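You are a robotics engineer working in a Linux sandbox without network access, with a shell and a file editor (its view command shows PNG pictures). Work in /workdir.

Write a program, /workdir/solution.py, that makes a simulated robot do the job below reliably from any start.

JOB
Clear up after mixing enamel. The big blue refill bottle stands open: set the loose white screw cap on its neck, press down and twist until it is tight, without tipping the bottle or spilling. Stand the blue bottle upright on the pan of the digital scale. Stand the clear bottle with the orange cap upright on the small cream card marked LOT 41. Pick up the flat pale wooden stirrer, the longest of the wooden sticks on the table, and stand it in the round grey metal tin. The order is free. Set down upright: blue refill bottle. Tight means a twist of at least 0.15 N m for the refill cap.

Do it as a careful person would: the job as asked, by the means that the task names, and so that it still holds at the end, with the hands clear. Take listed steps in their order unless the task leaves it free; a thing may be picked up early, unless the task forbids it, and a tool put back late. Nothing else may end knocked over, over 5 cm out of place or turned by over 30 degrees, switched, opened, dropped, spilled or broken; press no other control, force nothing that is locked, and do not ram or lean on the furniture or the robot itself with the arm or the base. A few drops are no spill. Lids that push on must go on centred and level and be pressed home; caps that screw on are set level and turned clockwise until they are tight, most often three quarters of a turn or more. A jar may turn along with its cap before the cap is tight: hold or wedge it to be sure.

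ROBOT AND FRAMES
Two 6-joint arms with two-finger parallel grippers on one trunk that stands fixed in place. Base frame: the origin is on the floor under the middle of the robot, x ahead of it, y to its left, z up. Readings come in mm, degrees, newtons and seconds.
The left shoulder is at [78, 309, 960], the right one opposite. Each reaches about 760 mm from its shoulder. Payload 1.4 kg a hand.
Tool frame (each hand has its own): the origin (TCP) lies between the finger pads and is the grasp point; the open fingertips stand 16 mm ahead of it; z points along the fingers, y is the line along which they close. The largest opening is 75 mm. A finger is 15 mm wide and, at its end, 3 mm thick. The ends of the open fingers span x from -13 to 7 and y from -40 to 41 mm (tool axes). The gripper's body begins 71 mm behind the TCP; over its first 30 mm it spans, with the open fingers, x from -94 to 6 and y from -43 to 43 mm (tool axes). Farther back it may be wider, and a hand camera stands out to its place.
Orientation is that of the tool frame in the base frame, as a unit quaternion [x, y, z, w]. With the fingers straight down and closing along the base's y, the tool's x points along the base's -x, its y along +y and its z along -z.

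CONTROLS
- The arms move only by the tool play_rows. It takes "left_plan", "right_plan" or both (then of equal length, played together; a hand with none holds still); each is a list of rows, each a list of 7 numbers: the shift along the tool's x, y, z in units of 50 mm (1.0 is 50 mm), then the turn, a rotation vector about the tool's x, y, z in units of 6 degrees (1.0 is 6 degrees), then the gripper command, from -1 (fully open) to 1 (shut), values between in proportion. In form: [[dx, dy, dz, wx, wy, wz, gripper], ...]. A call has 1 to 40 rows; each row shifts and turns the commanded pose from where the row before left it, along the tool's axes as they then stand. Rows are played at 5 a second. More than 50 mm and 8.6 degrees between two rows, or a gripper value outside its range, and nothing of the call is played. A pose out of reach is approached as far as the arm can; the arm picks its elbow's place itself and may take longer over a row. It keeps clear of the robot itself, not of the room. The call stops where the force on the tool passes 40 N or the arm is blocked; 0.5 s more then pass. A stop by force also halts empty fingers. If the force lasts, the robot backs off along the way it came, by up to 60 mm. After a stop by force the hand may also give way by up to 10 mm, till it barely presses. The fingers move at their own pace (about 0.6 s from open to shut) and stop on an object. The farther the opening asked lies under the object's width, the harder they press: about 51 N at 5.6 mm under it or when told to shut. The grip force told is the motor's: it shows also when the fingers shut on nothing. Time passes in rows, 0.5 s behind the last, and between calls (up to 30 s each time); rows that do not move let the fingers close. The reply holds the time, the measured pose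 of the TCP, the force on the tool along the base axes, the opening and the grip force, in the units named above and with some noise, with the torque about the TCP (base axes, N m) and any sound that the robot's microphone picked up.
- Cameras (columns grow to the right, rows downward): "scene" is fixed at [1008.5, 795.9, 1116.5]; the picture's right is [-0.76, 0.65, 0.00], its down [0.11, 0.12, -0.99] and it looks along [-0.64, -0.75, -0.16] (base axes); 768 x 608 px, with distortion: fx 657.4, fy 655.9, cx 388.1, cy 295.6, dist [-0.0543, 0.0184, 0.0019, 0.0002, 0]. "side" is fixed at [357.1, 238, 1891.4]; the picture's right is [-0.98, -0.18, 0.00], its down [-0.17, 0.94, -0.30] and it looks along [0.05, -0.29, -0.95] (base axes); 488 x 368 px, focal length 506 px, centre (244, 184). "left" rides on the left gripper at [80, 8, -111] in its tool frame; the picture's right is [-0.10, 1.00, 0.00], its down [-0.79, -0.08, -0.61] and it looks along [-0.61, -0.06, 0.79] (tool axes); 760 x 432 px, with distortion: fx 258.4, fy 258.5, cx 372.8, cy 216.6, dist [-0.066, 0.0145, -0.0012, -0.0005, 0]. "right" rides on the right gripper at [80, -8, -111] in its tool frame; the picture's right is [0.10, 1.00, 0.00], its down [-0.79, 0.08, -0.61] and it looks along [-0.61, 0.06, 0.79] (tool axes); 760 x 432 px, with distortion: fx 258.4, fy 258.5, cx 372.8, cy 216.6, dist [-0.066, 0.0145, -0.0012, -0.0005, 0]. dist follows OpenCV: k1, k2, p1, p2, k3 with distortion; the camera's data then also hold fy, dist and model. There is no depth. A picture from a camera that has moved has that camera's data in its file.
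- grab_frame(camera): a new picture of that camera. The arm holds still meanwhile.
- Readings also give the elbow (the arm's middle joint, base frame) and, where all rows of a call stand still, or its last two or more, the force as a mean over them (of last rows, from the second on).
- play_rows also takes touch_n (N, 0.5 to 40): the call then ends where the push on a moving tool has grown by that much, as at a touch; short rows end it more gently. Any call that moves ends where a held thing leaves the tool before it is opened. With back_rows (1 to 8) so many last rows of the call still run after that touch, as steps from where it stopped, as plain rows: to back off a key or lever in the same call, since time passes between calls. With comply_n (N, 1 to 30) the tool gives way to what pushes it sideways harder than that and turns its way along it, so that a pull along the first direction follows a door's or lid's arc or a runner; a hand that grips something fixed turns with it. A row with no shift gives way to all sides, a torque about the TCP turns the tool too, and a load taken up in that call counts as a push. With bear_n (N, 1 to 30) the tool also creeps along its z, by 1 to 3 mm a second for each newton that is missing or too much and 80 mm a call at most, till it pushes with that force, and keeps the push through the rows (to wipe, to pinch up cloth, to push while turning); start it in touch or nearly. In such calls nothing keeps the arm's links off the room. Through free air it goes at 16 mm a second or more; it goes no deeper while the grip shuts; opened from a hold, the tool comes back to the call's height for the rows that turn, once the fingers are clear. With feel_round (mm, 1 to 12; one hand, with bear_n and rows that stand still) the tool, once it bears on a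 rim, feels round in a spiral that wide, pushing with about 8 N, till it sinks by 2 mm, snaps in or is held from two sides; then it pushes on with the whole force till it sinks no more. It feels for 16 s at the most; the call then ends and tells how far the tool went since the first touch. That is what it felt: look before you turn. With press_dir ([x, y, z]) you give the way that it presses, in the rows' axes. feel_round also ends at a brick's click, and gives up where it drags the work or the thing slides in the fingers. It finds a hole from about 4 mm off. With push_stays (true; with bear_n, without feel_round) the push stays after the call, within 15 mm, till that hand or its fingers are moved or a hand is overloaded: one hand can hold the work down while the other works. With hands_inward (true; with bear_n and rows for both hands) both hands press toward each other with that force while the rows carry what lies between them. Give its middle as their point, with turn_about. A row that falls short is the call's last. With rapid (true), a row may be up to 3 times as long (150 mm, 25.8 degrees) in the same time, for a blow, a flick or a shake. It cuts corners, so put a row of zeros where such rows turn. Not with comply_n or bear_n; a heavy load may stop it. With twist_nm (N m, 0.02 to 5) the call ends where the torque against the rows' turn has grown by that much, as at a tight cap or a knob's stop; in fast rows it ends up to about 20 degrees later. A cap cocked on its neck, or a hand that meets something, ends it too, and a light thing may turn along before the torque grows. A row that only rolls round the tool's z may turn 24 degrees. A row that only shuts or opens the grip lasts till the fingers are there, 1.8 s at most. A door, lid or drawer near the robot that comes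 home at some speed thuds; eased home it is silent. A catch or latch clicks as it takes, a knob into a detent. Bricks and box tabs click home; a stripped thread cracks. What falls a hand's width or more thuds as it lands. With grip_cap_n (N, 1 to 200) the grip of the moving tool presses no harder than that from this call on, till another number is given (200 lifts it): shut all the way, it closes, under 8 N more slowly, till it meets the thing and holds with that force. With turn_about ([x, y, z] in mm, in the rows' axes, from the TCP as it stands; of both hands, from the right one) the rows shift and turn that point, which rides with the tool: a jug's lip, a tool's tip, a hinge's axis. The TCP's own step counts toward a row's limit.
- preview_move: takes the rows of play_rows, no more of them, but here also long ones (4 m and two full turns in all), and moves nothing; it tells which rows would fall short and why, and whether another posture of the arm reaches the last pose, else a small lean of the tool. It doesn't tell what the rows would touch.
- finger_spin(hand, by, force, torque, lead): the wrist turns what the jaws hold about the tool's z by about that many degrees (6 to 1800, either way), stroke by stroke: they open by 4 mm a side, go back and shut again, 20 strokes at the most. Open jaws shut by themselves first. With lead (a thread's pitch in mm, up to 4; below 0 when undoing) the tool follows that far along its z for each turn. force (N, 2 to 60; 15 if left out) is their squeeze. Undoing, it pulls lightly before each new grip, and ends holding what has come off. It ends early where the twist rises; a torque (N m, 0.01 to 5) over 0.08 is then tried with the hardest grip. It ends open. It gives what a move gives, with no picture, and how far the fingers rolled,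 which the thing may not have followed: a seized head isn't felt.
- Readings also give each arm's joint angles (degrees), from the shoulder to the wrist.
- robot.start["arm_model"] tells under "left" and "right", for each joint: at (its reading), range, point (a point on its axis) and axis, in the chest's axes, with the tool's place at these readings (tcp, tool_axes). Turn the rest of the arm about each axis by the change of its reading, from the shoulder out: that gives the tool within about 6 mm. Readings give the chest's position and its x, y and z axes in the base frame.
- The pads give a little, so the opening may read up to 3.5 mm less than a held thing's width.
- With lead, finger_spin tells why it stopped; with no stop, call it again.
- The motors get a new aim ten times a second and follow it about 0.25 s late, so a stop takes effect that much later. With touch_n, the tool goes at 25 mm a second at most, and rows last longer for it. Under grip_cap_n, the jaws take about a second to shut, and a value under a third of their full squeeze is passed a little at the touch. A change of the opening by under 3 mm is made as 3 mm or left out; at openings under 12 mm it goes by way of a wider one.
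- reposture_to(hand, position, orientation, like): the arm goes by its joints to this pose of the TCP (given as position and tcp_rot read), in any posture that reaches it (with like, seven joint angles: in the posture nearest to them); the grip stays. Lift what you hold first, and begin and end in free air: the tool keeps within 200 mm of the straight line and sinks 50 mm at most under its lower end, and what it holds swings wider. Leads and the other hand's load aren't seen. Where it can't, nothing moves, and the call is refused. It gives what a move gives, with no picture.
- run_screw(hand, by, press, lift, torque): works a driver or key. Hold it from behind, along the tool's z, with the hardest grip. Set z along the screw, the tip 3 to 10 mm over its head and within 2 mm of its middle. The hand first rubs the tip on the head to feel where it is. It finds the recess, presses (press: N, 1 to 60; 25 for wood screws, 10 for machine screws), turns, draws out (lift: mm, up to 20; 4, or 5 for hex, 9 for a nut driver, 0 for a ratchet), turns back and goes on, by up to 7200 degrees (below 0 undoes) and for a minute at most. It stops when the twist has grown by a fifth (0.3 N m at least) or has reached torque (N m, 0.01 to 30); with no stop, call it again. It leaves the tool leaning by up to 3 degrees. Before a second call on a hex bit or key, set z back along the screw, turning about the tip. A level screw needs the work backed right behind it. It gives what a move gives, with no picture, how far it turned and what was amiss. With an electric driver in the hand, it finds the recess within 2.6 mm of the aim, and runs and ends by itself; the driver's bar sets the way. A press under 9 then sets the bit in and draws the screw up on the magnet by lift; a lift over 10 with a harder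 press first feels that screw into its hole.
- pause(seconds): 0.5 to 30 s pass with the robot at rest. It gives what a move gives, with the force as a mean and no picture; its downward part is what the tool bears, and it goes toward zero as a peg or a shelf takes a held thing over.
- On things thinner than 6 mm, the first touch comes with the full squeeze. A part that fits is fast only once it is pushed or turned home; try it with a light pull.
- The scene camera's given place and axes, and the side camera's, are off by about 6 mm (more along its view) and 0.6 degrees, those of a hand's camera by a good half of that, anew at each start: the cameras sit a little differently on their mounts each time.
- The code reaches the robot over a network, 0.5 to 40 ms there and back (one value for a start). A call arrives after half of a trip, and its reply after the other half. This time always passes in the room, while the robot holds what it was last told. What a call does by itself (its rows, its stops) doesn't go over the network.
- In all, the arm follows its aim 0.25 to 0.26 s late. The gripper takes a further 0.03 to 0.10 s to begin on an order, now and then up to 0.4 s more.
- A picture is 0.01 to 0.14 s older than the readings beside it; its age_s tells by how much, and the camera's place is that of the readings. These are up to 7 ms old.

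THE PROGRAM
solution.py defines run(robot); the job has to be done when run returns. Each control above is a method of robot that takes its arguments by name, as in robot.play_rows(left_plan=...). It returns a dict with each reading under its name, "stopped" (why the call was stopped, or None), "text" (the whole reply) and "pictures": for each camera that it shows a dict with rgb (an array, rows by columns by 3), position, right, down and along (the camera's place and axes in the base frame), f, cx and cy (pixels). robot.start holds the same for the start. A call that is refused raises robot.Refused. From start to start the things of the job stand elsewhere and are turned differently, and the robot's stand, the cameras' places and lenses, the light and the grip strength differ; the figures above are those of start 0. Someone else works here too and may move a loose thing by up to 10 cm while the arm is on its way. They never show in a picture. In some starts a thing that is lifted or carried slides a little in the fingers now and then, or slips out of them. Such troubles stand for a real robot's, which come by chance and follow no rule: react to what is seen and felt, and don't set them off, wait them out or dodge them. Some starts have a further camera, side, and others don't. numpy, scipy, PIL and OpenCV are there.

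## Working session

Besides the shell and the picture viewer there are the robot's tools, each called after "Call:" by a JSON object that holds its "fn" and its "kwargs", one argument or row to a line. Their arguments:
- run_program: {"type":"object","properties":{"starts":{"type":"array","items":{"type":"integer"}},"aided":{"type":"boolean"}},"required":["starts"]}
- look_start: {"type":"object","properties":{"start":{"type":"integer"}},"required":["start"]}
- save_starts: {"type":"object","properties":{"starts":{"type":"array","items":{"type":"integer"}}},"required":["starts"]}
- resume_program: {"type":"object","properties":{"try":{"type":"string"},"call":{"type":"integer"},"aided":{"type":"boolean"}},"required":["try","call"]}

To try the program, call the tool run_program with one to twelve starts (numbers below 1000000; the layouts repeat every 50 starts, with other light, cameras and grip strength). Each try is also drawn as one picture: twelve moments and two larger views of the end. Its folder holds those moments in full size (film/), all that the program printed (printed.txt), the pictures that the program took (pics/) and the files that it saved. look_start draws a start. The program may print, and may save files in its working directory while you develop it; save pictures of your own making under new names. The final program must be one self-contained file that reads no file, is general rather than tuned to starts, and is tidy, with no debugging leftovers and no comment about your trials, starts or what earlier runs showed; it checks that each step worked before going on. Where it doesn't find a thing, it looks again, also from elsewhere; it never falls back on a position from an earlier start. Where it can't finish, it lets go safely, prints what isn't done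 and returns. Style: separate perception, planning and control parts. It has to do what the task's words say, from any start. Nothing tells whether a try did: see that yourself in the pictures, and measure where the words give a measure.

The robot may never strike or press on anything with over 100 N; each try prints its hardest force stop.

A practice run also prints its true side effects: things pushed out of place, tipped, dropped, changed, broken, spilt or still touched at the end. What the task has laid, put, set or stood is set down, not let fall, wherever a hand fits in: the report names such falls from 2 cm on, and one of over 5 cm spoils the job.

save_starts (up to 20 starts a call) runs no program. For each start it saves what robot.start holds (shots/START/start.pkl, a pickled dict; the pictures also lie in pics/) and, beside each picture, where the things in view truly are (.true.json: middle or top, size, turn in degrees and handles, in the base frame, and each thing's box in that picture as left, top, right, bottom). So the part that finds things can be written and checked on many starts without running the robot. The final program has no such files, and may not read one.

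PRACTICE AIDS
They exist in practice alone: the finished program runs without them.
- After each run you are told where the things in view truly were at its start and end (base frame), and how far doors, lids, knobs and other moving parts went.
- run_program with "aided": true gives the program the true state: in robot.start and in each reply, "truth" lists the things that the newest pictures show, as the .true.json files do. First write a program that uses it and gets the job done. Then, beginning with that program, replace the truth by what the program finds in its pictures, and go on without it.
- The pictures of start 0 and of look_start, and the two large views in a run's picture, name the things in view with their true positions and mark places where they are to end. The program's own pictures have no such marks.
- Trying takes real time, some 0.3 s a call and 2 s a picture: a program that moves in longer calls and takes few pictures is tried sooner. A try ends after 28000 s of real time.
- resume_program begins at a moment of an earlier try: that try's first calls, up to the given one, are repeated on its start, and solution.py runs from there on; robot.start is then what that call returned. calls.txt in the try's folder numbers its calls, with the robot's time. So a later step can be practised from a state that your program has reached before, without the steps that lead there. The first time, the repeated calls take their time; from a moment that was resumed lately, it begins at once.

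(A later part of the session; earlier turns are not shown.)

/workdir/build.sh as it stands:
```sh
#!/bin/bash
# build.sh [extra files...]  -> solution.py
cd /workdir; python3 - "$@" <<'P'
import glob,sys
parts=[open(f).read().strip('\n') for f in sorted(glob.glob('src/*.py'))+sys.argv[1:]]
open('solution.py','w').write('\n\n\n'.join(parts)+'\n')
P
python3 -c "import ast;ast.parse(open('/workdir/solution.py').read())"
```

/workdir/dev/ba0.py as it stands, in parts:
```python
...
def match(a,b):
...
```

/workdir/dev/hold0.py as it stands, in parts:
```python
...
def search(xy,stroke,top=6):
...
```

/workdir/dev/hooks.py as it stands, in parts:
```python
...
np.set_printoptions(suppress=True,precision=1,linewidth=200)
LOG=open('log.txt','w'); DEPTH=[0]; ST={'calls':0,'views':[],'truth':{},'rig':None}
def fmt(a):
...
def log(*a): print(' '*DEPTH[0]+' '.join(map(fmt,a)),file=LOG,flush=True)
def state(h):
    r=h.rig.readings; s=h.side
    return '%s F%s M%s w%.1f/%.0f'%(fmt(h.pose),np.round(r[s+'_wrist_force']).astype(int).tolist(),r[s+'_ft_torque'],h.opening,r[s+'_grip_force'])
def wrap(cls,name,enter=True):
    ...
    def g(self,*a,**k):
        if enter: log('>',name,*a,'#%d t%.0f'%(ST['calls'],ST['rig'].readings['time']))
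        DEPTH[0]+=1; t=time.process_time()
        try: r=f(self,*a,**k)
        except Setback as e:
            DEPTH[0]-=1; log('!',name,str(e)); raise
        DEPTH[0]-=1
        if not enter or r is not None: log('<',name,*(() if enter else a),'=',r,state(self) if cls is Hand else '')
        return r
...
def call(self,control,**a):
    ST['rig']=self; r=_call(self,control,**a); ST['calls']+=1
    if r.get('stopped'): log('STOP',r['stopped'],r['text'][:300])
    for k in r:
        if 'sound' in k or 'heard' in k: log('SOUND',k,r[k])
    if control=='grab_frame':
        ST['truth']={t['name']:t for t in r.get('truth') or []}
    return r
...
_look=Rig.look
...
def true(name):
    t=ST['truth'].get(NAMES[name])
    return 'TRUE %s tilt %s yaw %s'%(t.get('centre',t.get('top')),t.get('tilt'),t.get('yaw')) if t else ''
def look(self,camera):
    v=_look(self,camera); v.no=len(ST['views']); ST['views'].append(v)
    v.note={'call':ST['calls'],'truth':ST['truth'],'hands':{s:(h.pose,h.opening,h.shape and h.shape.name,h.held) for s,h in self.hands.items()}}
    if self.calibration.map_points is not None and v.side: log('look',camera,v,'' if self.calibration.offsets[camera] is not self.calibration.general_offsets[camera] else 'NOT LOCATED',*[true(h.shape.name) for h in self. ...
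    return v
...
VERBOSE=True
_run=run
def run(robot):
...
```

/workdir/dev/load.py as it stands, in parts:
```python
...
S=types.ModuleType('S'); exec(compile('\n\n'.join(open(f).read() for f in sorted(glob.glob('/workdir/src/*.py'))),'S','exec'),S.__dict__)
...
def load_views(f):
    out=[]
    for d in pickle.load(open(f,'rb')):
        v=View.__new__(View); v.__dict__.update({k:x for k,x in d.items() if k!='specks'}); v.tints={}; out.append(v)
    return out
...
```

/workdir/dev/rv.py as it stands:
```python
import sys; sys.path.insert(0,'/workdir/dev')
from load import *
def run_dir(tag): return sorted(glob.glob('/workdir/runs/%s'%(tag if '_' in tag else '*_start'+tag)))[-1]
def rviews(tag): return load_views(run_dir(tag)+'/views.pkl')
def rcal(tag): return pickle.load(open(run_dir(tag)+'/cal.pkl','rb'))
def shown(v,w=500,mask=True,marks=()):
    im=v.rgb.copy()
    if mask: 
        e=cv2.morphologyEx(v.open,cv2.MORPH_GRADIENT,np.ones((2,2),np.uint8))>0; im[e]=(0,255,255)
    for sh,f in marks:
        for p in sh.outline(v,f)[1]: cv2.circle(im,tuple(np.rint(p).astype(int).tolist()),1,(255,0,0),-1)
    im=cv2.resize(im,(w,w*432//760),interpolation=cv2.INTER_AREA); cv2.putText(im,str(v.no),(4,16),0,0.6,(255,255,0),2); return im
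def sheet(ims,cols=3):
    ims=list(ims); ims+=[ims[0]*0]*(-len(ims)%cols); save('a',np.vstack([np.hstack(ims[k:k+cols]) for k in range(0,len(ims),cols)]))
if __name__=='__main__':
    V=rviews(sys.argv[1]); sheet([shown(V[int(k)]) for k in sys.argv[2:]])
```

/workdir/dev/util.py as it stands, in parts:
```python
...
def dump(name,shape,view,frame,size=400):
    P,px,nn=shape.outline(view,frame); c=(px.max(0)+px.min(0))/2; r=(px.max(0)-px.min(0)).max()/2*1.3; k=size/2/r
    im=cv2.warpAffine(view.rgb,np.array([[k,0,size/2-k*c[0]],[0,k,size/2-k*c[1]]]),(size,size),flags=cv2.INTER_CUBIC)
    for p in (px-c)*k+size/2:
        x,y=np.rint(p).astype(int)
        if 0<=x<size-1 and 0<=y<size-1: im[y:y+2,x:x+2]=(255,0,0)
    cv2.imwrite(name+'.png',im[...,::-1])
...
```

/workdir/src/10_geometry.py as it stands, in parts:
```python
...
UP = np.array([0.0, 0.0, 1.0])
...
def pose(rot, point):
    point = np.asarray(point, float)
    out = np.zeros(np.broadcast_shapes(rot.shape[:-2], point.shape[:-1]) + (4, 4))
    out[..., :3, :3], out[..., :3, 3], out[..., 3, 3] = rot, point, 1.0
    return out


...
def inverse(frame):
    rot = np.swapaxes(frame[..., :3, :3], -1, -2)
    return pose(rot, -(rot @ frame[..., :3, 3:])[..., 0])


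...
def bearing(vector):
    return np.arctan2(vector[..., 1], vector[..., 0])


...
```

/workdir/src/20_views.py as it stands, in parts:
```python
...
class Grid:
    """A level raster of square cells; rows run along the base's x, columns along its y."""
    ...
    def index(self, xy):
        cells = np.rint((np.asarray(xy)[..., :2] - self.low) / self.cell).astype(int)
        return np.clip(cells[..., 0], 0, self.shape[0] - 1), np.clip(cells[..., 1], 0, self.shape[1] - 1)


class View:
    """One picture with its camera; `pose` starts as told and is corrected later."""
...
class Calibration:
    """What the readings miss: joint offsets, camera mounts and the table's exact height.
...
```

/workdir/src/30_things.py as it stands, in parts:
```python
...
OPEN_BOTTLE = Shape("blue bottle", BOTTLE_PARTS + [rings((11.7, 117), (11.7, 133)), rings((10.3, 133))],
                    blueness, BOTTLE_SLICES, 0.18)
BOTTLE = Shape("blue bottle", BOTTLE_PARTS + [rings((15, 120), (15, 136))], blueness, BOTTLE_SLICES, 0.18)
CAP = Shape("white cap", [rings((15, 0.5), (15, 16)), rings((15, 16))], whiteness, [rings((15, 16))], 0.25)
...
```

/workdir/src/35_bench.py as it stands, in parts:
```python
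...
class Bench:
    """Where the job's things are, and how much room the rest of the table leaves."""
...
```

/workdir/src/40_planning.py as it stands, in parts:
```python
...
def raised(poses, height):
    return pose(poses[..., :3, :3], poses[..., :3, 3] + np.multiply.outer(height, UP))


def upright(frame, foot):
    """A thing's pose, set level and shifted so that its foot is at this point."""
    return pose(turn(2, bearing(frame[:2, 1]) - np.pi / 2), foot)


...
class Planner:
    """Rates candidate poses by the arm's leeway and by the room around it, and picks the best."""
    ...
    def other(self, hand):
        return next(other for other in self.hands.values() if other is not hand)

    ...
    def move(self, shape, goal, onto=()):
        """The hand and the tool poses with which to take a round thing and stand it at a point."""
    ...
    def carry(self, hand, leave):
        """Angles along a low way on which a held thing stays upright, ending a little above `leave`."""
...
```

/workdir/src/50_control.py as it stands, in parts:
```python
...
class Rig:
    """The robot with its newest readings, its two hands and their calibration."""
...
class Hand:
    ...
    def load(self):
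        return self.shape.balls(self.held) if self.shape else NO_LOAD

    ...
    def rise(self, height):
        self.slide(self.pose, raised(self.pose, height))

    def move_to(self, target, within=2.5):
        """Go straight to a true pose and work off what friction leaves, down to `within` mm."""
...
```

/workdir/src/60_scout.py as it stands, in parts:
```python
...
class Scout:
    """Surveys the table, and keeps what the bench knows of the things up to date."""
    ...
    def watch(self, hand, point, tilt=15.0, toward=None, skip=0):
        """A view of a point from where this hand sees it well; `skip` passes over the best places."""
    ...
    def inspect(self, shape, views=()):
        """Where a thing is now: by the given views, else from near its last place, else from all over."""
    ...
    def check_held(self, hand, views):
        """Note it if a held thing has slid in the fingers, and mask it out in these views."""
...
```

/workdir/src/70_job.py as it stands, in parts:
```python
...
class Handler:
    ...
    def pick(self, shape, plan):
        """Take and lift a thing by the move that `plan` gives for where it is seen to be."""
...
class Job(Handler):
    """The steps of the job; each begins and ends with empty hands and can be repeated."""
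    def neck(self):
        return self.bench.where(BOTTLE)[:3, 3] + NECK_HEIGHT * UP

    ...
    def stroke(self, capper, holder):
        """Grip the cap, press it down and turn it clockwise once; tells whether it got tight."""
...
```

```bash
cd /workdir && ls runs/019_start1 runs/019_start6 2>&1 | head -20; tail -3 runs/019_start1/log.txt runs/019_start6/log.txt 2>&1 | cut -c1-200; free -m | head -2
cat > tools/sl.py <<'E'
import sys,re,glob
import numpy as np
def nums(s): return [float(x) for x in re.findall(r'-?\d+\.?\d*',s)]
for d in sorted(glob.glob('/workdir/runs/%s*'%sys.argv[1])):
    try: L=open(d+'/log.txt').read().splitlines()
    except FileNotFoundError: continue
    out=[]; step=''; tw=[]
    for i,l in enumerate(L):
        s=l.strip()
        m=re.match(r'> (close_bottle|seat_cap|tighten_cap|put_away \w+|recover|lay|put_back|stand \w+ bottle f #)',s)
        if m: step=m.group(1); out.append('\n  '+step if step.startswith(('close','put_a')) else step)
        if s.startswith('!') and not L[i-1].strip().startswith('!'): out.append('**'+s[:150]+'**')
        if s.startswith(('STOP','SOUND','Traceback')) or 'NOT LOC' in s: out.append('*'+s[:110]+'*')
        if s.startswith('< close_in = False'): out.append('MOVED')
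        if s.startswith('< lower'): out.append('low%.0f'%float(re.search(r'= (-?[\d.]+)',s).group(1)))
        if s.startswith('find') and ') None' in s and len(out): out.append('nofind:'+s.split()[1])
        if s.startswith('slide') and s.count(' M[')==2:
            a,b=[nums(x)[2] for x in re.findall(r'M\[[^]]*\]',s)]; tw.append((a-b)/2)
        if s.startswith('< stroke'):
            out.append('stroke(n%d %s)'%(len(tw),' '.join('%.2f'%x for x in ([np.median(tw)] if 'False' in s else tw[-6:-1])))); tw=[]
        if s.startswith('> stroke'): tw=[]
        if s.startswith('fit') and '->' in s:
            a,b=[nums(x) for x in re.findall(r'<([^>]*)>',s.replace('->',''))[:2]]; c=nums(s.split('>')[-1].split('TRUE')[0])
            if 'white cap' in s and step=='tighten_cap':
                if L[i+1].strip().startswith('> withdraw'): out.append('capz%.1f t%.0f'%(b[2]-760,np.hypot(b[3],b[4])))
            elif s.count(' v')>=1: out.append('held%.1f/%.0f@%.2f'%(np.linalg.norm(np.subtract(a,b)[:3]),np.linalg.norm(np.subtract(a,b)[3:5]),c[0]))
            else: out.append('cf%.2f/%.1f'%tuple(c[:2]))
        if s.startswith('in_tin'): out.append(re.sub(r'\(v.*?\)','',s.split('TRUE')[0]))
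        if s.startswith('< stick_move') and step.startswith('put_away s') and 'order' not in L[i+1]: out.append('sc'+s.split()[-1][:-2])
        if s.startswith('END'): out.append('\n  '+s)
    print(d.split('/')[-1],' '.join(out))
E
python3 tools/sl.py 019
```

```text
runs/019_start1:
log.txt
pics
printed.txt
solution.py

runs/019_start6:
log.txt
pics
printed.txt
solution.py
tail: option used in invalid context -- 3
               total        used        free      shared  buff/cache   available
Mem:            3984         347        3498          13         362        3636
019_start0 
  close_bottle nofind:white seat_cap cf0.50/1.0 held6.5/0@0.32 low8 held0.7/1@0.32 low-1 tighten_cap cf0.28/0.9 stroke(n18 0.04) stroke(n15 0.04 0.12 0.17 0.25 0.61) capz119.8 t1 
  put_away stirrer sc4.0 cf0.44/1.0 low-0 held5.5/0@0.25 held0.4/0@0.27 in_tin  0.45 (0.69 0.91)  
  put_away clear cf0.30/0.8 held4.2/1@0.26 low-0 
  put_away blue cf0.27/0.7 held3.2/2@0.31 low-0 recover 
  END calls 377 time 596.50 cpu 366.03
019_start1 
  close_bottle nofind:white seat_cap cf0.56/1.0 held0.9/1@0.32 low9 held0.8/3@0.34 low9 held0.5/4@0.32 low9 held1.0/4@0.34 low9 held0.9/4@0.32 low-1 tighten_cap cf0.25/0.9 stroke(n18 0.04) stroke(n19 0.29 0.32 0.21 0.37 0.47) capz120.2 t1 
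  put_away stirrer sc0.2 cf0.49/1.0 low-1 held3.0/0@0.47
019_start14 
  close_bottle nofind:white stand blue bottle f # cf0.40/0.7 held1.0/1@0.39 low-0 seat_cap cf0.54/1.0 held1.3/0@0.35 low10 held2.0/2@0.35 low-1 tighten_cap cf0.23/1.0 stroke(n18 0.06) stroke(n17 0.18 0.23 0.24 0.29 0.81) capz120.3 t1 
  put_away clear cf0.36/0.8 held2.4/3@0.28 low4 
  put_away stirrer sc0.9 MOVED sc0.2 cf0.44/1.0 low0 held2.3/0@0.33 in_tin  0.39 (0.26 0.78)  
  put_away blue cf0.31/0.8 held1.7/2@0.30 low-0 recover 
  END calls 392 time 583.00 cpu 389.11
019_start26 
  close_bottle nofind:white stand blue bottle f # cf0.35/0.7 held0.5/1@0.35 low-1 seat_cap cf0.52/1.0 held0.9/1@0.29 low9 held1.2/1@0.29 low-2 tighten_cap cf0.28/1.0 stroke(n18 0.05) stroke(n15 0.06 0.11 0.18 0.29 0.51) capz120.2 t1 
  put_away clear cf0.31/0.8 held4.9/3@0.22 low4 
  put_away stirrer sc0.9 cf0.44/1.0 low0 held1.0/0@0.35 in_tin  0.85 (1.01 0.80)  
  put_away blue nofind:scale nofind:scale nofind:scale nofind:scale cf0.26/0.7 held1.3/0@0.32 low-2 recover 
  END calls 461 time 662.90 cpu 368.36
019_start29 
  close_bottle nofind:white seat_cap cf0.55/1.0 held1.8/3@0.36 low9 held1.0/3@0.34 low-1 tighten_cap cf0.24/0.9 stroke(n18 0.04) stroke(n16 0.10 0.24 0.26 0.30 0.62) capz120.3 t1 
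  put_away stirrer sc2.2 nofind:stirrer MOVED sc0.9 cf0.40/1.0 low-0 held3.4/0@0.41 in_tin  1.18 (1.15 1.53)  
  put_away blue nofind:scale cf0.34/0.7 held1.5/0@0.36 low-0 
  put_away clear cf0.29/0.8 held4.4/3@0.29 low3 recover 
  END calls 360 time 597.60 cpu 340.32
019_start6 
  close_bottle nofind:white stand blue bottle f # cf0.37/0.7 held1.2/1@0.38 low-1 seat_cap cf0.50/1.0 held0.9/1@0.38 low10 held1.0/0@0.38 low9 held0.8/0@0.39 low-0 tighten_cap cf0.24/0.9 stroke(n18 0.06) stroke(n15 0.07 0.08 0.20 0.27 0.56) capz119.6 t0 
  put_away blue cf0.36/0.6
```

```bash
cd /workdir && dmesg 2>/dev/null | grep -i -E "oom|killed" | tail -5 | cut -c1-250; cat runs/019_start1/printed.txt | tail -5; tail -n2 runs/019_start1/log.txt | cut -c1-200; grep -E "^ *> (close_bottle|seat_cap|tighten_cap|put_away|recover)" runs/019_start0/log.txt; grep -B8 -A22 "held\|fit white cap" runs/019_start0/log.txt | head -0; grep -E "fit white|lower|shut" runs/019_start0/log.txt | head -8 | cut -c1-220; grep -E "fit white|lower|shut" runs/019_start1/log.txt | head -12 | cut -c1-220; grep -E "fit (clear|stirrer)|lower" runs/019_start{0,14,26}/log.txt | grep -A1 "fit [a-z ]*(v[0-9]* v" | cut -c10-230
```

```text
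   slide <340.6 -563.6 897.7|-14.5 -68.0 y-106> F[-3, -2, 1] M[0.0, -0.03, 0.03] w31.9/0 
  look right v54 
> close_bottle #54 t74
 > seat_cap #58 t100
 > tighten_cap #134 t170
> put_away stirrer #219 t287
> put_away clear bottle #274 t363
> put_away blue bottle #319 t526
> recover #374 t590
    fit white cap (v23) <590.7 194.4 760.0|0.0 0.0 y0> -> <591.0 194.5 760.0|0.0 0.0 y0> 0.50 1.00 TRUE [590.0, 190.0, 768.0] tilt 0 yaw 90.0
   < shut 25 28.50 = None <589.4 196.2 781.9|19.6 -3.8 y169> F[5, 0, 2] M[0.02, 0.08, 0.03] w28.5/24
  fit white cap (v25 v26) <448.7 137.8 913.5|0.0 -0.2 y-23> -> <449.4 137.8 907.0|0.2 -0.3 y-23> 0.32 1.32 TRUE [448.0, 134.0, 916.0] tilt 1 yaw 77.0
  < lower <444.9 136.8 911.9|18.6 -7.6 y157> = 7.93 <444.6 138.1 920.4|18.9 -7.4 y158> F[-6, 2, 0] M[0.0, -0.05, 0.05] w28.5/23
  fit white cap (v27 v28) <447.5 133.4 911.6|0.2 0.2 y-23> -> <447.4 133.7 911.0|-0.3 0.4 y-23> 0.32 1.38 TRUE [446.0, 130.0, 920.0] tilt 2 yaw 77.0
  < lower <444.9 136.6 911.9|18.6 -7.7 y157> = -0.86 <445.9 136.6 911.6|19.0 -7.8 y157> F[0, 1, 2] M[0.07, -0.05, 0.04] w28.5/23
   < shut 30 55 = None <442.1 136.9 845.7|62.0 -16.1 y-19> F[-1, -6, 1] M[0.01, -0.12, -0.02] w54.0/32
   fit white cap (v34 v35) <445.6 134.4 882.5|0.0 0.0 y0> -> <446.1 135.3 882.6|0.0 0.0 y0> 0.40 1.71 TRUE [444.0, 132.0, 892.0] tilt 0 yaw 77.0
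    fit white cap (v23) <513.9 -246.0 760.7|0.0 0.0 y0> -> <513.9 -246.0 760.7|0.0 0.0 y0> 0.56 1.00 TRUE [516.0, -247.0, 768.0] tilt 0 yaw 45.0
   < shut 25 28.50 = None <513.3 -245.5 778.3|10.0 1.3 y-174> F[3, 0, 0] M[-0.04, 0.02, 0.0] w28.8/21
  fit white cap (v25 v26) <394.6 -95.1 916.7|-0.5 0.1 y32> -> <395.0 -94.6 916.0|-1.0 -0.3 y32> 0.32 0.91 TRUE [397.0, -96.0, 924.0] tilt 1 yaw 70.0
  < lower <393.8 -95.7 901.8|8.5 5.4 y-148> = 9.31 <394.0 -95.5 911.5|8.8 5.7 y-148> F[0, -2, 3] M[-0.05, -0.01, 0.03] w28.8/21
  fit white cap (v27 v28) <394.5 -94.4 915.6|0.1 -0.1 y32> -> <394.5 -94.2 914.8|3.0 1.6 y32> 0.34 0.87 TRUE [397.0, -95.0, 923.0] tilt 0 yaw 70.0
  < lower <393.1 -96.7 902.6|11.3 7.1 y-148> = 9.26 <392.7 -96.1 912.2|11.8 7.4 y-148> F[-2, -1, 3] M[0.02, 0.06, -0.02] w28.8/21
  fit white cap (v29 v30) <395.7 -96.7 914.4|-0.1 0.1 y32> -> <395.9 -96.2 914.5|-3.6 -2.1 y32> 0.32 0.95 TRUE [398.0, -98.0, 922.0] tilt 3 yaw 70.0
  < lower <393.3 -97.0 902.6|11.3 7.1 y-148> = 9.00 <391.4 -98.1 911.1|10.9 6.9 y-148> F[-8, -5, -1] M[0.08, -0.06, 0.02] w28.8/21
  fit white cap (v31 v32) <395.5 -96.1 913.4|0.1 -0.0 y32> -> <395.8 -95.2 913.3|-3.1 -1.9 y31> 0.34 0.91 TRUE [398.0, -97.0, 921.0] tilt 3 yaw 70.0
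  < lower <393.3 -96.3 902.6|11.3 7.1 y-149> = 8.84 <393.6 -95.8 911.6|11.3 7.1 y-149> F[-4, -2, 1] M[0.04, 0.0, -0.01] w28.8/21
  fit white cap (v33 v34) <395.5 -95.0 915.1|-0.3 -0.1 y32> -> <395.7 -94.2 914.7|-3.5 -2.1 y32> 0.32 0.90 TRUE [398.0, -96.0, 922.0] tilt 3 yaw 70.0
  < lower <393.4 -97.0 903.2|8.0 5.1 y-148> = -1.37 <393.1 -96.8 902.2|8.4 5.3 y-148> F[-1, -1, 2] M[0.03, -0.05, 0.04] w28.8/21
start0/log.txt:  fit stirrer (v44 v45) <644.5 -169.6 919.9|-14.7 -75.1 y1> -> <646.3 -170.2 914.7|-15.0 -75.0 y-15> 0.25 0.96 TRUE [640.0, -179.0, 921.0] tilt 173 yaw -15.0
start0/log.txt:  fit stirrer (v48 v49) <645.4 -168.1 924.6|-14.6 -75.2 y-1> -> <645.6 -168.2 924.3|-14.6 -75.2 y2> 0.27 0.96 TRUE [639.0, -176.0, 930.0] tilt 172 yaw -15.0
start0/log.txt:    fit clear bottle (v57) <381.6 -250.9 760.0|0.0 0.0 y0> -> <381.0 -250.8 760.0|0.0 0.0 y0> 0.30 0.80 TRUE [378.0, -255.0, 814.0] tilt 0 yaw -133.0
start0/log.txt:  fit clear bottle (v58 v59) <417.9 -72.9 778.9|-0.0 0.3 y32> -> <419.5 -71.7 782.6|-0.6 -0.1 y32> 0.26 0.81 TRUE [416.0, -76.0, 833.0] tilt 0 yaw -108.0
start0/log.txt:   < lower <419.9 -71.4 821.8|8.7 5.4 y-148> = -0.40 <420.8 -71.2 821.8|8.9 5.7 y-148> F[3, 2, 2] M[-0.01, 0.02, -0.04] w36.5/19

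start14/log.txt:  fit clear bottle (v50 v51) <318.4 -39.4 781.5|-0.2 -0.2 y45> -> <318.5 -38.7 783.8|-2.0 -2.1 y45> 0.28 0.75 TRUE [317.0, -42.0, 833.0] tilt 0 yaw -170.0
start14/log.txt:   < lower <315.4 -40.8 817.3|-2.1 -2.3 y-135> = 3.55 <315.5 -40.8 821.6|-2.2 -2.3 y-134> F[-1, -3, 2] M[0.06, -0.03, 0.03] w36.4/21

start14/log.txt:  fit stirrer (v59 v60) <540.7 -240.8 923.0|-29.9 60.1 y-123> -> <540.9 -242.9 924.0|-29.9 60.1 y-114> 0.33 0.28 TRUE [539.0, -240.0, 923.0] tilt 179 yaw -150.0
start14/log.txt:   < lower <514.6 29.7 859.0|25.4 -14.9 y149> = -0.13 <518.4 27.1 859.2|26.4 -15.5 y149> F[-2, 2, -2] M[-0.08, -0.12, 0.01] w53.6/27

start26/log.txt:  fit clear bottle (v50 v51) <326.2 -102.2 777.7|0.3 0.6 y37> -> <327.9 -100.2 781.8|-2.2 -1.3 y37> 0.22 0.75 TRUE [331.0, -101.0, 832.0] tilt 1 yaw -154.0
start26/log.txt:   < lower <327.0 -103.1 813.6|-2.6 -1.9 y-143> = 3.74 <327.1 -103.1 817.8|-2.6 -1.8 y-143> F[-5, -2, 1] M[0.05, -0.1, -0.06] w36.3/18

start26/log.txt:  fit stirrer (v57 v58) <583.3 -223.5 919.2|-30.1 59.7 y61> -> <582.4 -223.1 919.5|-30.2 59.3 y71> 0.35 0.48 TRUE [586.0, -223.0, 919.0] tilt 173 yaw -150.0
start26/log.txt:   < lower <508.5 -19.2 858.0|23.8 -16.9 y145> = -2.39 <511.2 -21.2 856.5|24.5 -17.4 y145> F[-8, 6, -3] M[-0.06, -0.1, 0.04] w54.4/30
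```

```bash
cd /workdir && for r in 26 6; do awk '/> seat_cap/{f=1} /> tighten_cap/{f=0} f' runs/019_start$r/log.txt | awk '/< pick/{g=1} g' | grep -E "fit|find|slide|lower|move_to" | sed -E 's/ +/ /g; s/ M\[.*//; s/clar.*TRUE/TRUE/; s/ = None//' | cut -c1-170 | head -42; done
```

```text
 slide <478.6 194.1 934.0|10.0 -2.9 y166> F[5, -1, 0]
 < move_to <379.8 134.7 931.2|9.0 -4.6 y153> <378.9 134.9 931.0|9.0 -4.7 y152> F[6, -2, 0]
 fit white cap (v31 v32) <380.2 134.2 913.0|-0.0 0.2 y-27> -> <380.1 134.0 912.1|-0.8 0.6 y-27> 0.29 0.92 TRUE [385.0, 133.0, 921.0] tilt 0 yaw 77.0
 find blue bottle (v31 v32) <380.2 134.2 759.9|0.0 0.0 y0> TRUE [385.0, 133.0, 826.0] tilt 0 yaw 142.0
 < move_to <379.5 134.6 929.7|9.0 -4.6 y153> 1.00 <379.0 134.5 930.5|9.1 -4.7 y152> F[3, -1, 2]
 slide <378.7 134.7 929.2|9.1 -4.7 y153> F[0, 1, 0]
 slide <380.8 133.8 928.6|9.5 -4.9 y153> F[1, 0, 2]
 slide <380.0 135.1 925.3|9.3 -4.8 y153> F[2, -1, 3]
 slide <379.1 134.9 923.5|9.4 -4.6 y152> F[0, 0, 1]
 slide <378.9 135.1 918.8|8.6 -4.3 y152> F[-3, 2, 1]
 slide <379.5 134.4 916.7|9.1 -4.5 y153> F[2, 0, 1]
 slide <380.5 134.5 915.4|9.2 -4.6 y153> F[3, -2, 2]
 slide <379.2 134.1 912.2|9.1 -4.5 y153> F[0, 0, 1]
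 slide <380.1 134.0 911.1|9.2 -4.6 y153> F[2, -1, 4]
 slide <380.1 134.2 910.9|9.3 -4.6 y153> F[4, -3, 6]
 slide <380.4 134.8 910.6|9.3 -4.7 y152> F[1, 0, 7]
 slide <380.2 134.7 910.6|9.5 -4.8 y152> F[2, -2, 9]
 slide <380.2 134.7 910.9|9.5 -4.9 y152> F[0, 2, 2]
 < lower <379.5 134.6 901.7|9.0 -4.6 y153> = 8.88 <380.2 134.7 910.9|9.5 -4.9 y152> F[0, 2, 2]
 < move_to <379.5 134.6 931.7|9.0 -4.6 y153> <380.3 134.6 931.9|8.8 -4.5 y153> F[4, -2, 0]
 fit white cap (v33 v34) <380.5 133.4 913.4|0.1 -0.2 y-28> -> <381.1 133.5 912.4|-1.2 0.5 y-28> 0.29 0.95 TRUE [385.0, 133.0, 921.0] tilt 0 yaw 77.0
 find blue bottle (v33 v34) <380.4 134.3 759.9|0.0 0.0 y0> TRUE [385.0, 133.0, 826.0] tilt 0 yaw 142.0
 < move_to <379.6 134.3 930.8|7.7 -3.9 y152> 1.00 <379.5 133.8 931.4|7.7 -4.0 y152> F[-2, 0, 0]
 slide <380.1 133.7 930.9|7.8 -4.1 y153> F[1, -1, 1]
 slide <380.1 133.9 928.5|7.8 -4.1 y153> F[0, 0, 2]
 slide <379.9 134.1 925.7|7.8 -4.1 y153> F[0, 0, 2]
 slide <380.1 133.7 922.6|7.9 -4.1 y153> F[-1, 0, 1]
 slide <380.3 133.6 919.4|7.4 -3.9 y153> F[1, 0, 2]
 slide <379.0 134.3 916.0|7.2 -3.8 y153> F[0, 0, 1]
 slide <380.4 134.1 912.2|7.7 -3.9 y152> F[0, 0, 2]
 slide <380.0 134.5 909.2|7.7 -3.9 y152> F[1, 0, 2]
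 slide <379.5 134.8 906.6|7.8 -3.9 y152> F[0, -2, 2]
 slide <380.2 134.5 905.1|7.9 -4.0 y153> F[2, -1, 2]
 slide <380.3 134.3 901.6|8.1 -4.1 y152> F[1, 0, 2]
 slide <380.1 134.0 901.4|8.1 -4.0 y152> F[-2, 1, 2]
 slide <379.9 133.4 901.2|8.1 -4.0 y152> F[3, 0, 6]
 slide <379.8 133.8 901.0|8.2 -4.1 y152> F[0, 0, 6]
 slide <379.7 133.6 900.9|8.1 -4.1 y152> F[2, -2, 8]
 slide <379.9 134.3 901.4|8.2 -4.1 y152> F[-3, 1, 2]
 < lower <379.6 134.3 902.8|7.7 -3.9 y152> = -1.86 <379.9 134.3 901.4|8.2 -4.1 y152> F[-3, 1, 2]
 slide <367.0 141.2 968.8|5.7 -3.0 y153> F[-2, 1, -3]
 find white cap (v35 v36) <378.6 134.6 883.4|0.0 0.0 y0> TRUE [384.0, 134.0, 891.0] tilt 0 yaw 77.0
 slide <595.6 290.8 795.4|20.8 -0.2 y179> F[7, 0, -1]
 < move_to <404.3 156.5 931.1|18.9 -7.4 y157> <403.6 156.6 932.5|19.1 -7.6 y157> F[-5, 3, -3]
 fit white cap (v31 v32) <407.1 156.6 915.7|-0.5 0.1 y-23> -> <407.1 155.9 915.2|-1.7 0.6 y-23> 0.38 0.87 TRUE [398.0, 157.0, 924.0] tilt 0 yaw 69.0
 find blue bottle (v31 v32) <405.3 156.4 759.8|0.0 0.0 y0> TRUE [396.0, 157.0, 826.0] tilt 0 yaw -8.0
 < move_to <404.6 156.6 929.6|18.9 -7.4 y157> 1.00 <404.4 156.3 929.3|18.7 -7.3 y158> F[5, -1, 1]
 slide <404.2 156.4 927.0|18.8 -7.4 y158> F[1, 1, 1]
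 slide <403.8 156.2 923.4|19.0 -7.4 y157> F[0, 1, 2]
 slide <405.0 156.0 921.7|19.2 -7.6 y157> F[0, 0, 2]
 slide <404.9 155.9 918.9|19.2 -7.5 y157> F[0, 0, 2]
 slide <404.0 156.1 915.8|18.7 -7.5 y157> F[0, 0, 2]
 slide <404.2 156.6 913.1|18.7 -7.5 y157> F[1, 0, 2]
 slide <404.6 156.4 911.0|18.8 -7.5 y157> F[1, -1, 3]
 slide <405.0 156.8 910.9|18.9 -7.5 y157> F[4, -3, 7]
 slide <404.8 156.1 910.9|19.0 -7.5 y157> F[2, -1, 6]
 slide <404.9 155.9 910.8|19.2 -7.6 y157> F[3, 0, 10]
 slide <405.9 155.5 911.1|19.7 -7.8 y157> F[3, -2, 10]
 slide <404.6 156.1 911.2|19.6 -7.8 y157> F[-3, 2, 1]
 < lower <404.6 156.6 901.6|18.9 -7.4 y157> = 9.51 <404.6 156.1 911.2|19.6 -7.8 y157> F[-3, 2, 1]
 < move_to <404.6 156.6 931.6|18.9 -7.4 y157> <403.9 156.4 930.5|18.4 -7.4 y157> F[3, -1, 0]
 fit white cap (v33 v34) <404.2 155.7 912.1|0.6 -0.0 y-23> -> <404.5 155.5 911.2|0.2 0.2 y-23> 0.38 0.88 TRUE [395.0, 156.0, 920.0] tilt 1 yaw 69.0
 find blue bottle (v33 v34) <405.3 156.2 759.8|0.0 0.0 y0> TRUE [396.0, 157.0, 826.0] tilt 0 yaw -8.0
 < move_to <404.6 156.5 929.6|18.9 -7.4 y157> 1.00 <404.5 156.1 930.5|19.1 -7.6 y157> F[8, -2, 2]
 slide <404.8 156.0 928.3|19.4 -7.7 y157> F[4, -1, 0]
 slide <405.0 156.9 926.9|19.5 -7.4 y157> F[2, -1, 2]
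 slide <405.5 156.5 926.6|19.5 -7.4 y157> F[2, 0, 1]
 slide <404.9 157.2 925.3|19.4 -7.4 y157> F[2, 0, 3]
 slide <404.1 157.6 921.4|18.9 -7.2 y157> F[0, 0, 1]
 slide <404.6 156.5 919.6|18.9 -7.1 y157> F[0, 1, 1]
 slide <405.3 156.4 916.9|19.0 -7.3 y157> F[0, 0, 2]
 slide <404.5 157.1 913.1|18.7 -7.5 y157> F[-3, 1, 0]
 slide <404.8 155.9 911.4|18.9 -7.6 y157> F[0, 1, 2]
 slide <405.1 156.5 910.7|19.0 -7.6 y157> F[1, 0, 4]
 slide <404.9 156.1 910.8|19.1 -7.6 y157> F[3, -1, 7]
 slide <404.9 156.0 910.7|19.1 -7.6 y157> F[4, -1, 9]
 slide <405.0 155.8 910.6|19.3 -7.6 y157> F[2, 0, 10]
 slide <405.0 156.2 910.9|19.2 -7.6 y157> F[-5, 3, 2]
 < lower <404.6 156.5 901.6|18.9 -7.4 y157> = 9.04 <405.0 156.2 910.9|19.2 -7.6 y157> F[-5, 3, 2]
 < move_to <404.6 156.5 931.6|18.9 -7.4 y157> <404.2 156.6 929.8|18.5 -7.2 y158> F[1, -1, -1]
 fit white cap (v35 v36) <404.6 155.5 911.5|0.4 -0.0 y-22> -> <404.9 155.4 910.8|0.2 0.0 y-22> 0.39 0.87 TRUE [396.0, 156.0, 920.0] tilt 1 yaw 69.0
 find blue bottle (v35 v36) <405.3 156.3 759.8|0.0 0.0 y0> TRUE [397.0, 157.0, 826.0] tilt 0 yaw -8.0
 < move_to <404.6 156.3 929.6|18.9 -7.4 y157> 1.00 <404.3 156.2 929.8|18.6 -7.3 y157> F[4, -1, -1]
 slide <405.3 155.0 930.0|19.0 -7.4 y157> F[6, -2, 2]
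```

```bash
cd /workdir && python3 - <<'P'
def sub(f,a,b):
    s=open(f).read(); assert s.count(a)==1,(f,a,s.count(a)); open(f,'w').write(s.replace(a,b))
f='dev/hooks.py'
sub(f,"ST={'calls':0,'views':[],'truth':{},'rig':None}","ST={'calls':0,'n':0,'truth':{},'rig':None,'job':None}; STATES={}; VF=open('views.pkl','wb')")
sub(f,"v=_look(self,camera); v.no=len(ST['views']); ST['views'].append(v)","v=_look(self,camera); v.no=ST['n']; ST['n']+=1")
sub(f,"    if self.calibration.map_points is not None and v.side: log(","    if self.calibration.map_points is not None: dump_view(v)\n    if self.calibration.map_points is not None and v.side: log(")
sub(f,"        DEPTH[0]+=1; t=time.process_time()","        if isinstance(self,Handler): ST['job']=self\n        if ST['job']: snap()\n        DEPTH[0]+=1; t=time.process_time()")
sub(f,"'#%d t%.0f'%(ST['calls'],ST['rig'].readings['time'])","'#%d t%.0f c%.0f'%(ST['calls'],ST['rig'].readings['time'],time.process_time())")
s=open(f).read(); s=s[:s.index('_run=run')]+'''def dump_view(v):
    d={k:x for k,x in v.__dict__.items() if k not in('specks','tints','rgb','open')}
    d['png']=cv2.imencode('.png',np.dstack([v.rgb,v.open]),[cv2.IMWRITE_PNG_COMPRESSION,1])[1]; pickle.dump(d,VF); VF.flush()
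_calfit=Calibration.fit
def calfit(self,views):
    _calfit(self,views)
    for v in views: dump_view(v)
Calibration.fit=calfit
SHAPES={k:v for k,v in globals().items() if isinstance(v,Shape)}; SN={id(v):k for k,v in SHAPES.items()}
def snap():
    j=ST['job']
    STATES[ST['calls']]={'places':{k:(SN[id(s)],f) for k,(s,f) in j.bench.places.items()},'offsets':dict(j.rig.calibration.offsets),
      'hands':{s:(h.command,SN.get(id(h.shape)),h.held) for s,h in j.rig.hands.items()}}
def revive(robot,run,call):
    D=pickle.load(open('/workdir/runs/%s/state.pkl'%run,'rb')); S=D['states'][call]
    now=robot.start; robot.start=D['start']; rig=Rig(robot); rig.readings=now; ST['rig']=rig; ST['calls']=call
    rig.calibration.__dict__.update(D['cal']); rig.calibration.offsets=S['offsets']
    for s,h in rig.hands.items():
        h.arm.stand=D['stands'][s]; h.command,n,h.held=S['hands'][s]; h.shape=SHAPES.get(n)
    b=Bench.__new__(Bench); b.__dict__.update(D['bench']); b.grid=Grid(*b.EXTENT,b.CELL); b.places={k:(SHAPES[n],f) for k,(n,f) in S['places'].items()}
    sc=Scout.__new__(Scout); sc.__dict__.update(rig=rig,hands=list(rig.hands.values()),fixed_poses=D['fixed'],bench=b,planner=Planner(rig.hands,b))
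    j=Job.__new__(Job); j.__dict__.update(rig=rig,scout=sc,bench=b,planner=sc.planner); ST['job']=j
    return j
MAIN=run
def run(robot):
    start={k:v for k,v in robot.start.items()}
    try: MAIN(robot)
    except Exception: log(traceback.format_exc()); print(traceback.format_exc().splitlines()[-1])
    import resource
    log('END calls',ST['calls'],'time',ST['rig'].readings['time'],'cpu',time.process_time(),'MB',resource.getrusage(0).ru_maxrss//1024)
    j=ST['job']; c=ST['rig'].calibration
    pickle.dump({'start':start,'states':STATES,'cal':{k:v for k,v in c.__dict__.items() if k!='arms'},'stands':{s:h.arm.stand for s,h in ST['rig'].hands.items()},
       'bench':j and {k:v for k,v in j.bench.__dict__.items() if k not in('grid','places')},'fixed':j and j.scout.fixed_poses},open('state.pkl','wb'))
'''
open(f,'w').write(s)
f='dev/rv.py'
sub(f,"def rviews(tag): return load_views(run_dir(tag)+'/views.pkl')\ndef rcal(tag): return pickle.load(open(run_dir(tag)+'/cal.pkl','rb'))","""def rviews(tag):
    f=open(run_dir(tag)+'/views.pkl','rb'); out={}
    while True:
        try: d=pickle.load(f)
        except (EOFError,pickle.UnpicklingError): return out
        if isinstance(d,list): return dict(enumerate(load_views(run_dir(tag)+'/views.pkl')))
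        im=cv2.imdecode(d.pop('png'),-1); v=View.__new__(View); v.__dict__.update(d,rgb=np.ascontiguousarray(im[...,:3]),open=np.ascontiguousarray(im[...,3]),tints={}); out[v.no]=v
def rstate(tag): return pickle.load(open(run_dir(tag)+'/state.pkl','rb'))""")
P
cat > dev/f1.py <<'E'
def seat_cap(self):
    self.scout.inspect(CAP)
    hand = self.pick(CAP, lambda: self.planner.move(CAP, self.neck(), [BOTTLE.name])).hand
    watcher = self.planner.other(hand); aimed=self.neck()
    self.carry(hand, aimed, [BOTTLE.name])
    self.scout.watch(watcher, aimed, 42.0, bearing(hand.pose[:2, 1]))
    snap(); log('SNAP',ST['calls'])
    for k,(off,bear,feel) in enumerate([((2,0),4,3),((0,2),4,3),((-2.5,0),2,3),((0,-2.5),8,4),((2,2),4,4),((-1.5,1.5),4,2)]):
        views = [self.rig.look(hand.side), self.rig.look(watcher.side)]
        self.scout.check_held(hand, views); self.scout.inspect(OPEN_BOTTLE, views)
        rim = upright(hand.pose @ hand.held, self.neck()+[*off,0]) @ inverse(hand.held)
        hand.move_to(raised(rim, 10.0), 1.0); hand.move_to(raised(rim, 2.0), 1.0)
        log('TRY',off,bear,feel,state(hand))
        r=self.rig.call('play_rows',**{hand.side+'_plan':[[0,0,0,0,0,0,1.]]*3},bear_n=bear,feel_round=feel,press_dir=(hand.pose[:3,:3].T@-UP).tolist())
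        log('RES',r['time'],'depth',hand.pose[2,3]-rim[2,3],state(hand),r['stopped'],[l for l in r['text'].splitlines() if not l.startswith(('left','right','chest','time'))])
        self.rig.look(watcher.side); log('   ',true('blue bottle'))
        hand.rise(30.); hand.move_to(raised(rim, 20.0))
    raise KeyError
Job.seat_cap=seat_cap
E
./build.sh dev/hooks.py dev/f1.py
```

```text
(no output)
```

Call:
{"fn": "run_program", "kwargs": {
  "starts": [1],
  "aided": true
}}

```text
start 1: the program ran to its end; ended at 298 s after 178 calls; force stops 0; side effects: refill blue/cap is still touched; picture: runs/020_start1/film.png
truly, at the start (base frame, mm): blue refill bottle middle [397.0, -97.0, 826.0], turned -171.0 degrees; digital scale pan top [383.0, -412.0, 778.0], turned 45.0 degrees; hardener bottle middle [166.0, -466.0, 814.0], turned -17.0 degrees; lot card middle [269.0, -255.0, 760.0], turned -150.0 degrees; wooden stirrer middle [170.0, -636.0, 762.0], turned 45.0 degrees; stick tin middle [334.0, -594.0, 795.0], turned -68.0 degrees; bottle cap middle [166.0, -466.0, 864.0], turned -17.0 degrees; digital scale middle [396.0, -424.0, 769.0], turned 45.0 degrees; refill cap middle [516.0, -247.0, 768.0], turned 45.0 degrees; digital scale tare button middle [496.0, -446.0, 779.0], slid to -0.0 (shut 0.0, open 2.0); spray button middle [651.0, -458.0, 861.0], slid to -0.0 (shut 0.0, open 5.0)
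truly, at the end (base frame, mm): blue refill bottle middle [397.0, -97.0, 826.0], turned -172.0 degrees; digital scale pan top [383.0, -412.0, 778.0], turned 45.0 degrees; hardener bottle middle [166.0, -466.0, 814.0], turned -17.0 degrees; lot card middle [269.0, -255.0, 760.0], turned -150.0 degrees; wooden stirrer middle [170.0, -636.0, 762.0], turned 45.0 degrees; stick tin middle [334.0, -594.0, 795.0], turned -68.0 degrees; refill cap middle [393.0, -94.0, 920.0], turned 70.0 degrees; bottle cap middle [704.0, -166.0, 852.0], turned 45.0 degrees; black enamel bottle middle [704.0, -166.0, 808.0], turned 45.0 degrees; bottle cap middle [704.0, -244.0, 852.0], turned 45.0 degrees; digital scale middle [396.0, -424.0, 769.0], turned 45.0 degrees; yellow enamel bottle middle [704.0, -244.0, 808.0], turned 45.0 degrees; digital scale tare button middle [496.0, -446.0, 779.0], slid to -0.0 (shut 0.0, open 2.0); bottle cap middle [785.0, -170.0, 852.0], turned 45.0 degrees; white enamel bottle middle [785.0, -170.0, 808.0], turned 45.0 degrees; used mixing cup middle [690.0, -352.0, 780.0], turned 45.0 degrees
truly, parts that move: digital scale tare button slides from 0 (shut) to 2 (open) mm: -0 at the start, -0 to -0 on the way, -0 at the end; spray button slides from 0 (shut) to 5 (open) mm: -0 at the start, -0 to -0 on the way, -0 at the end
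KeyError
```

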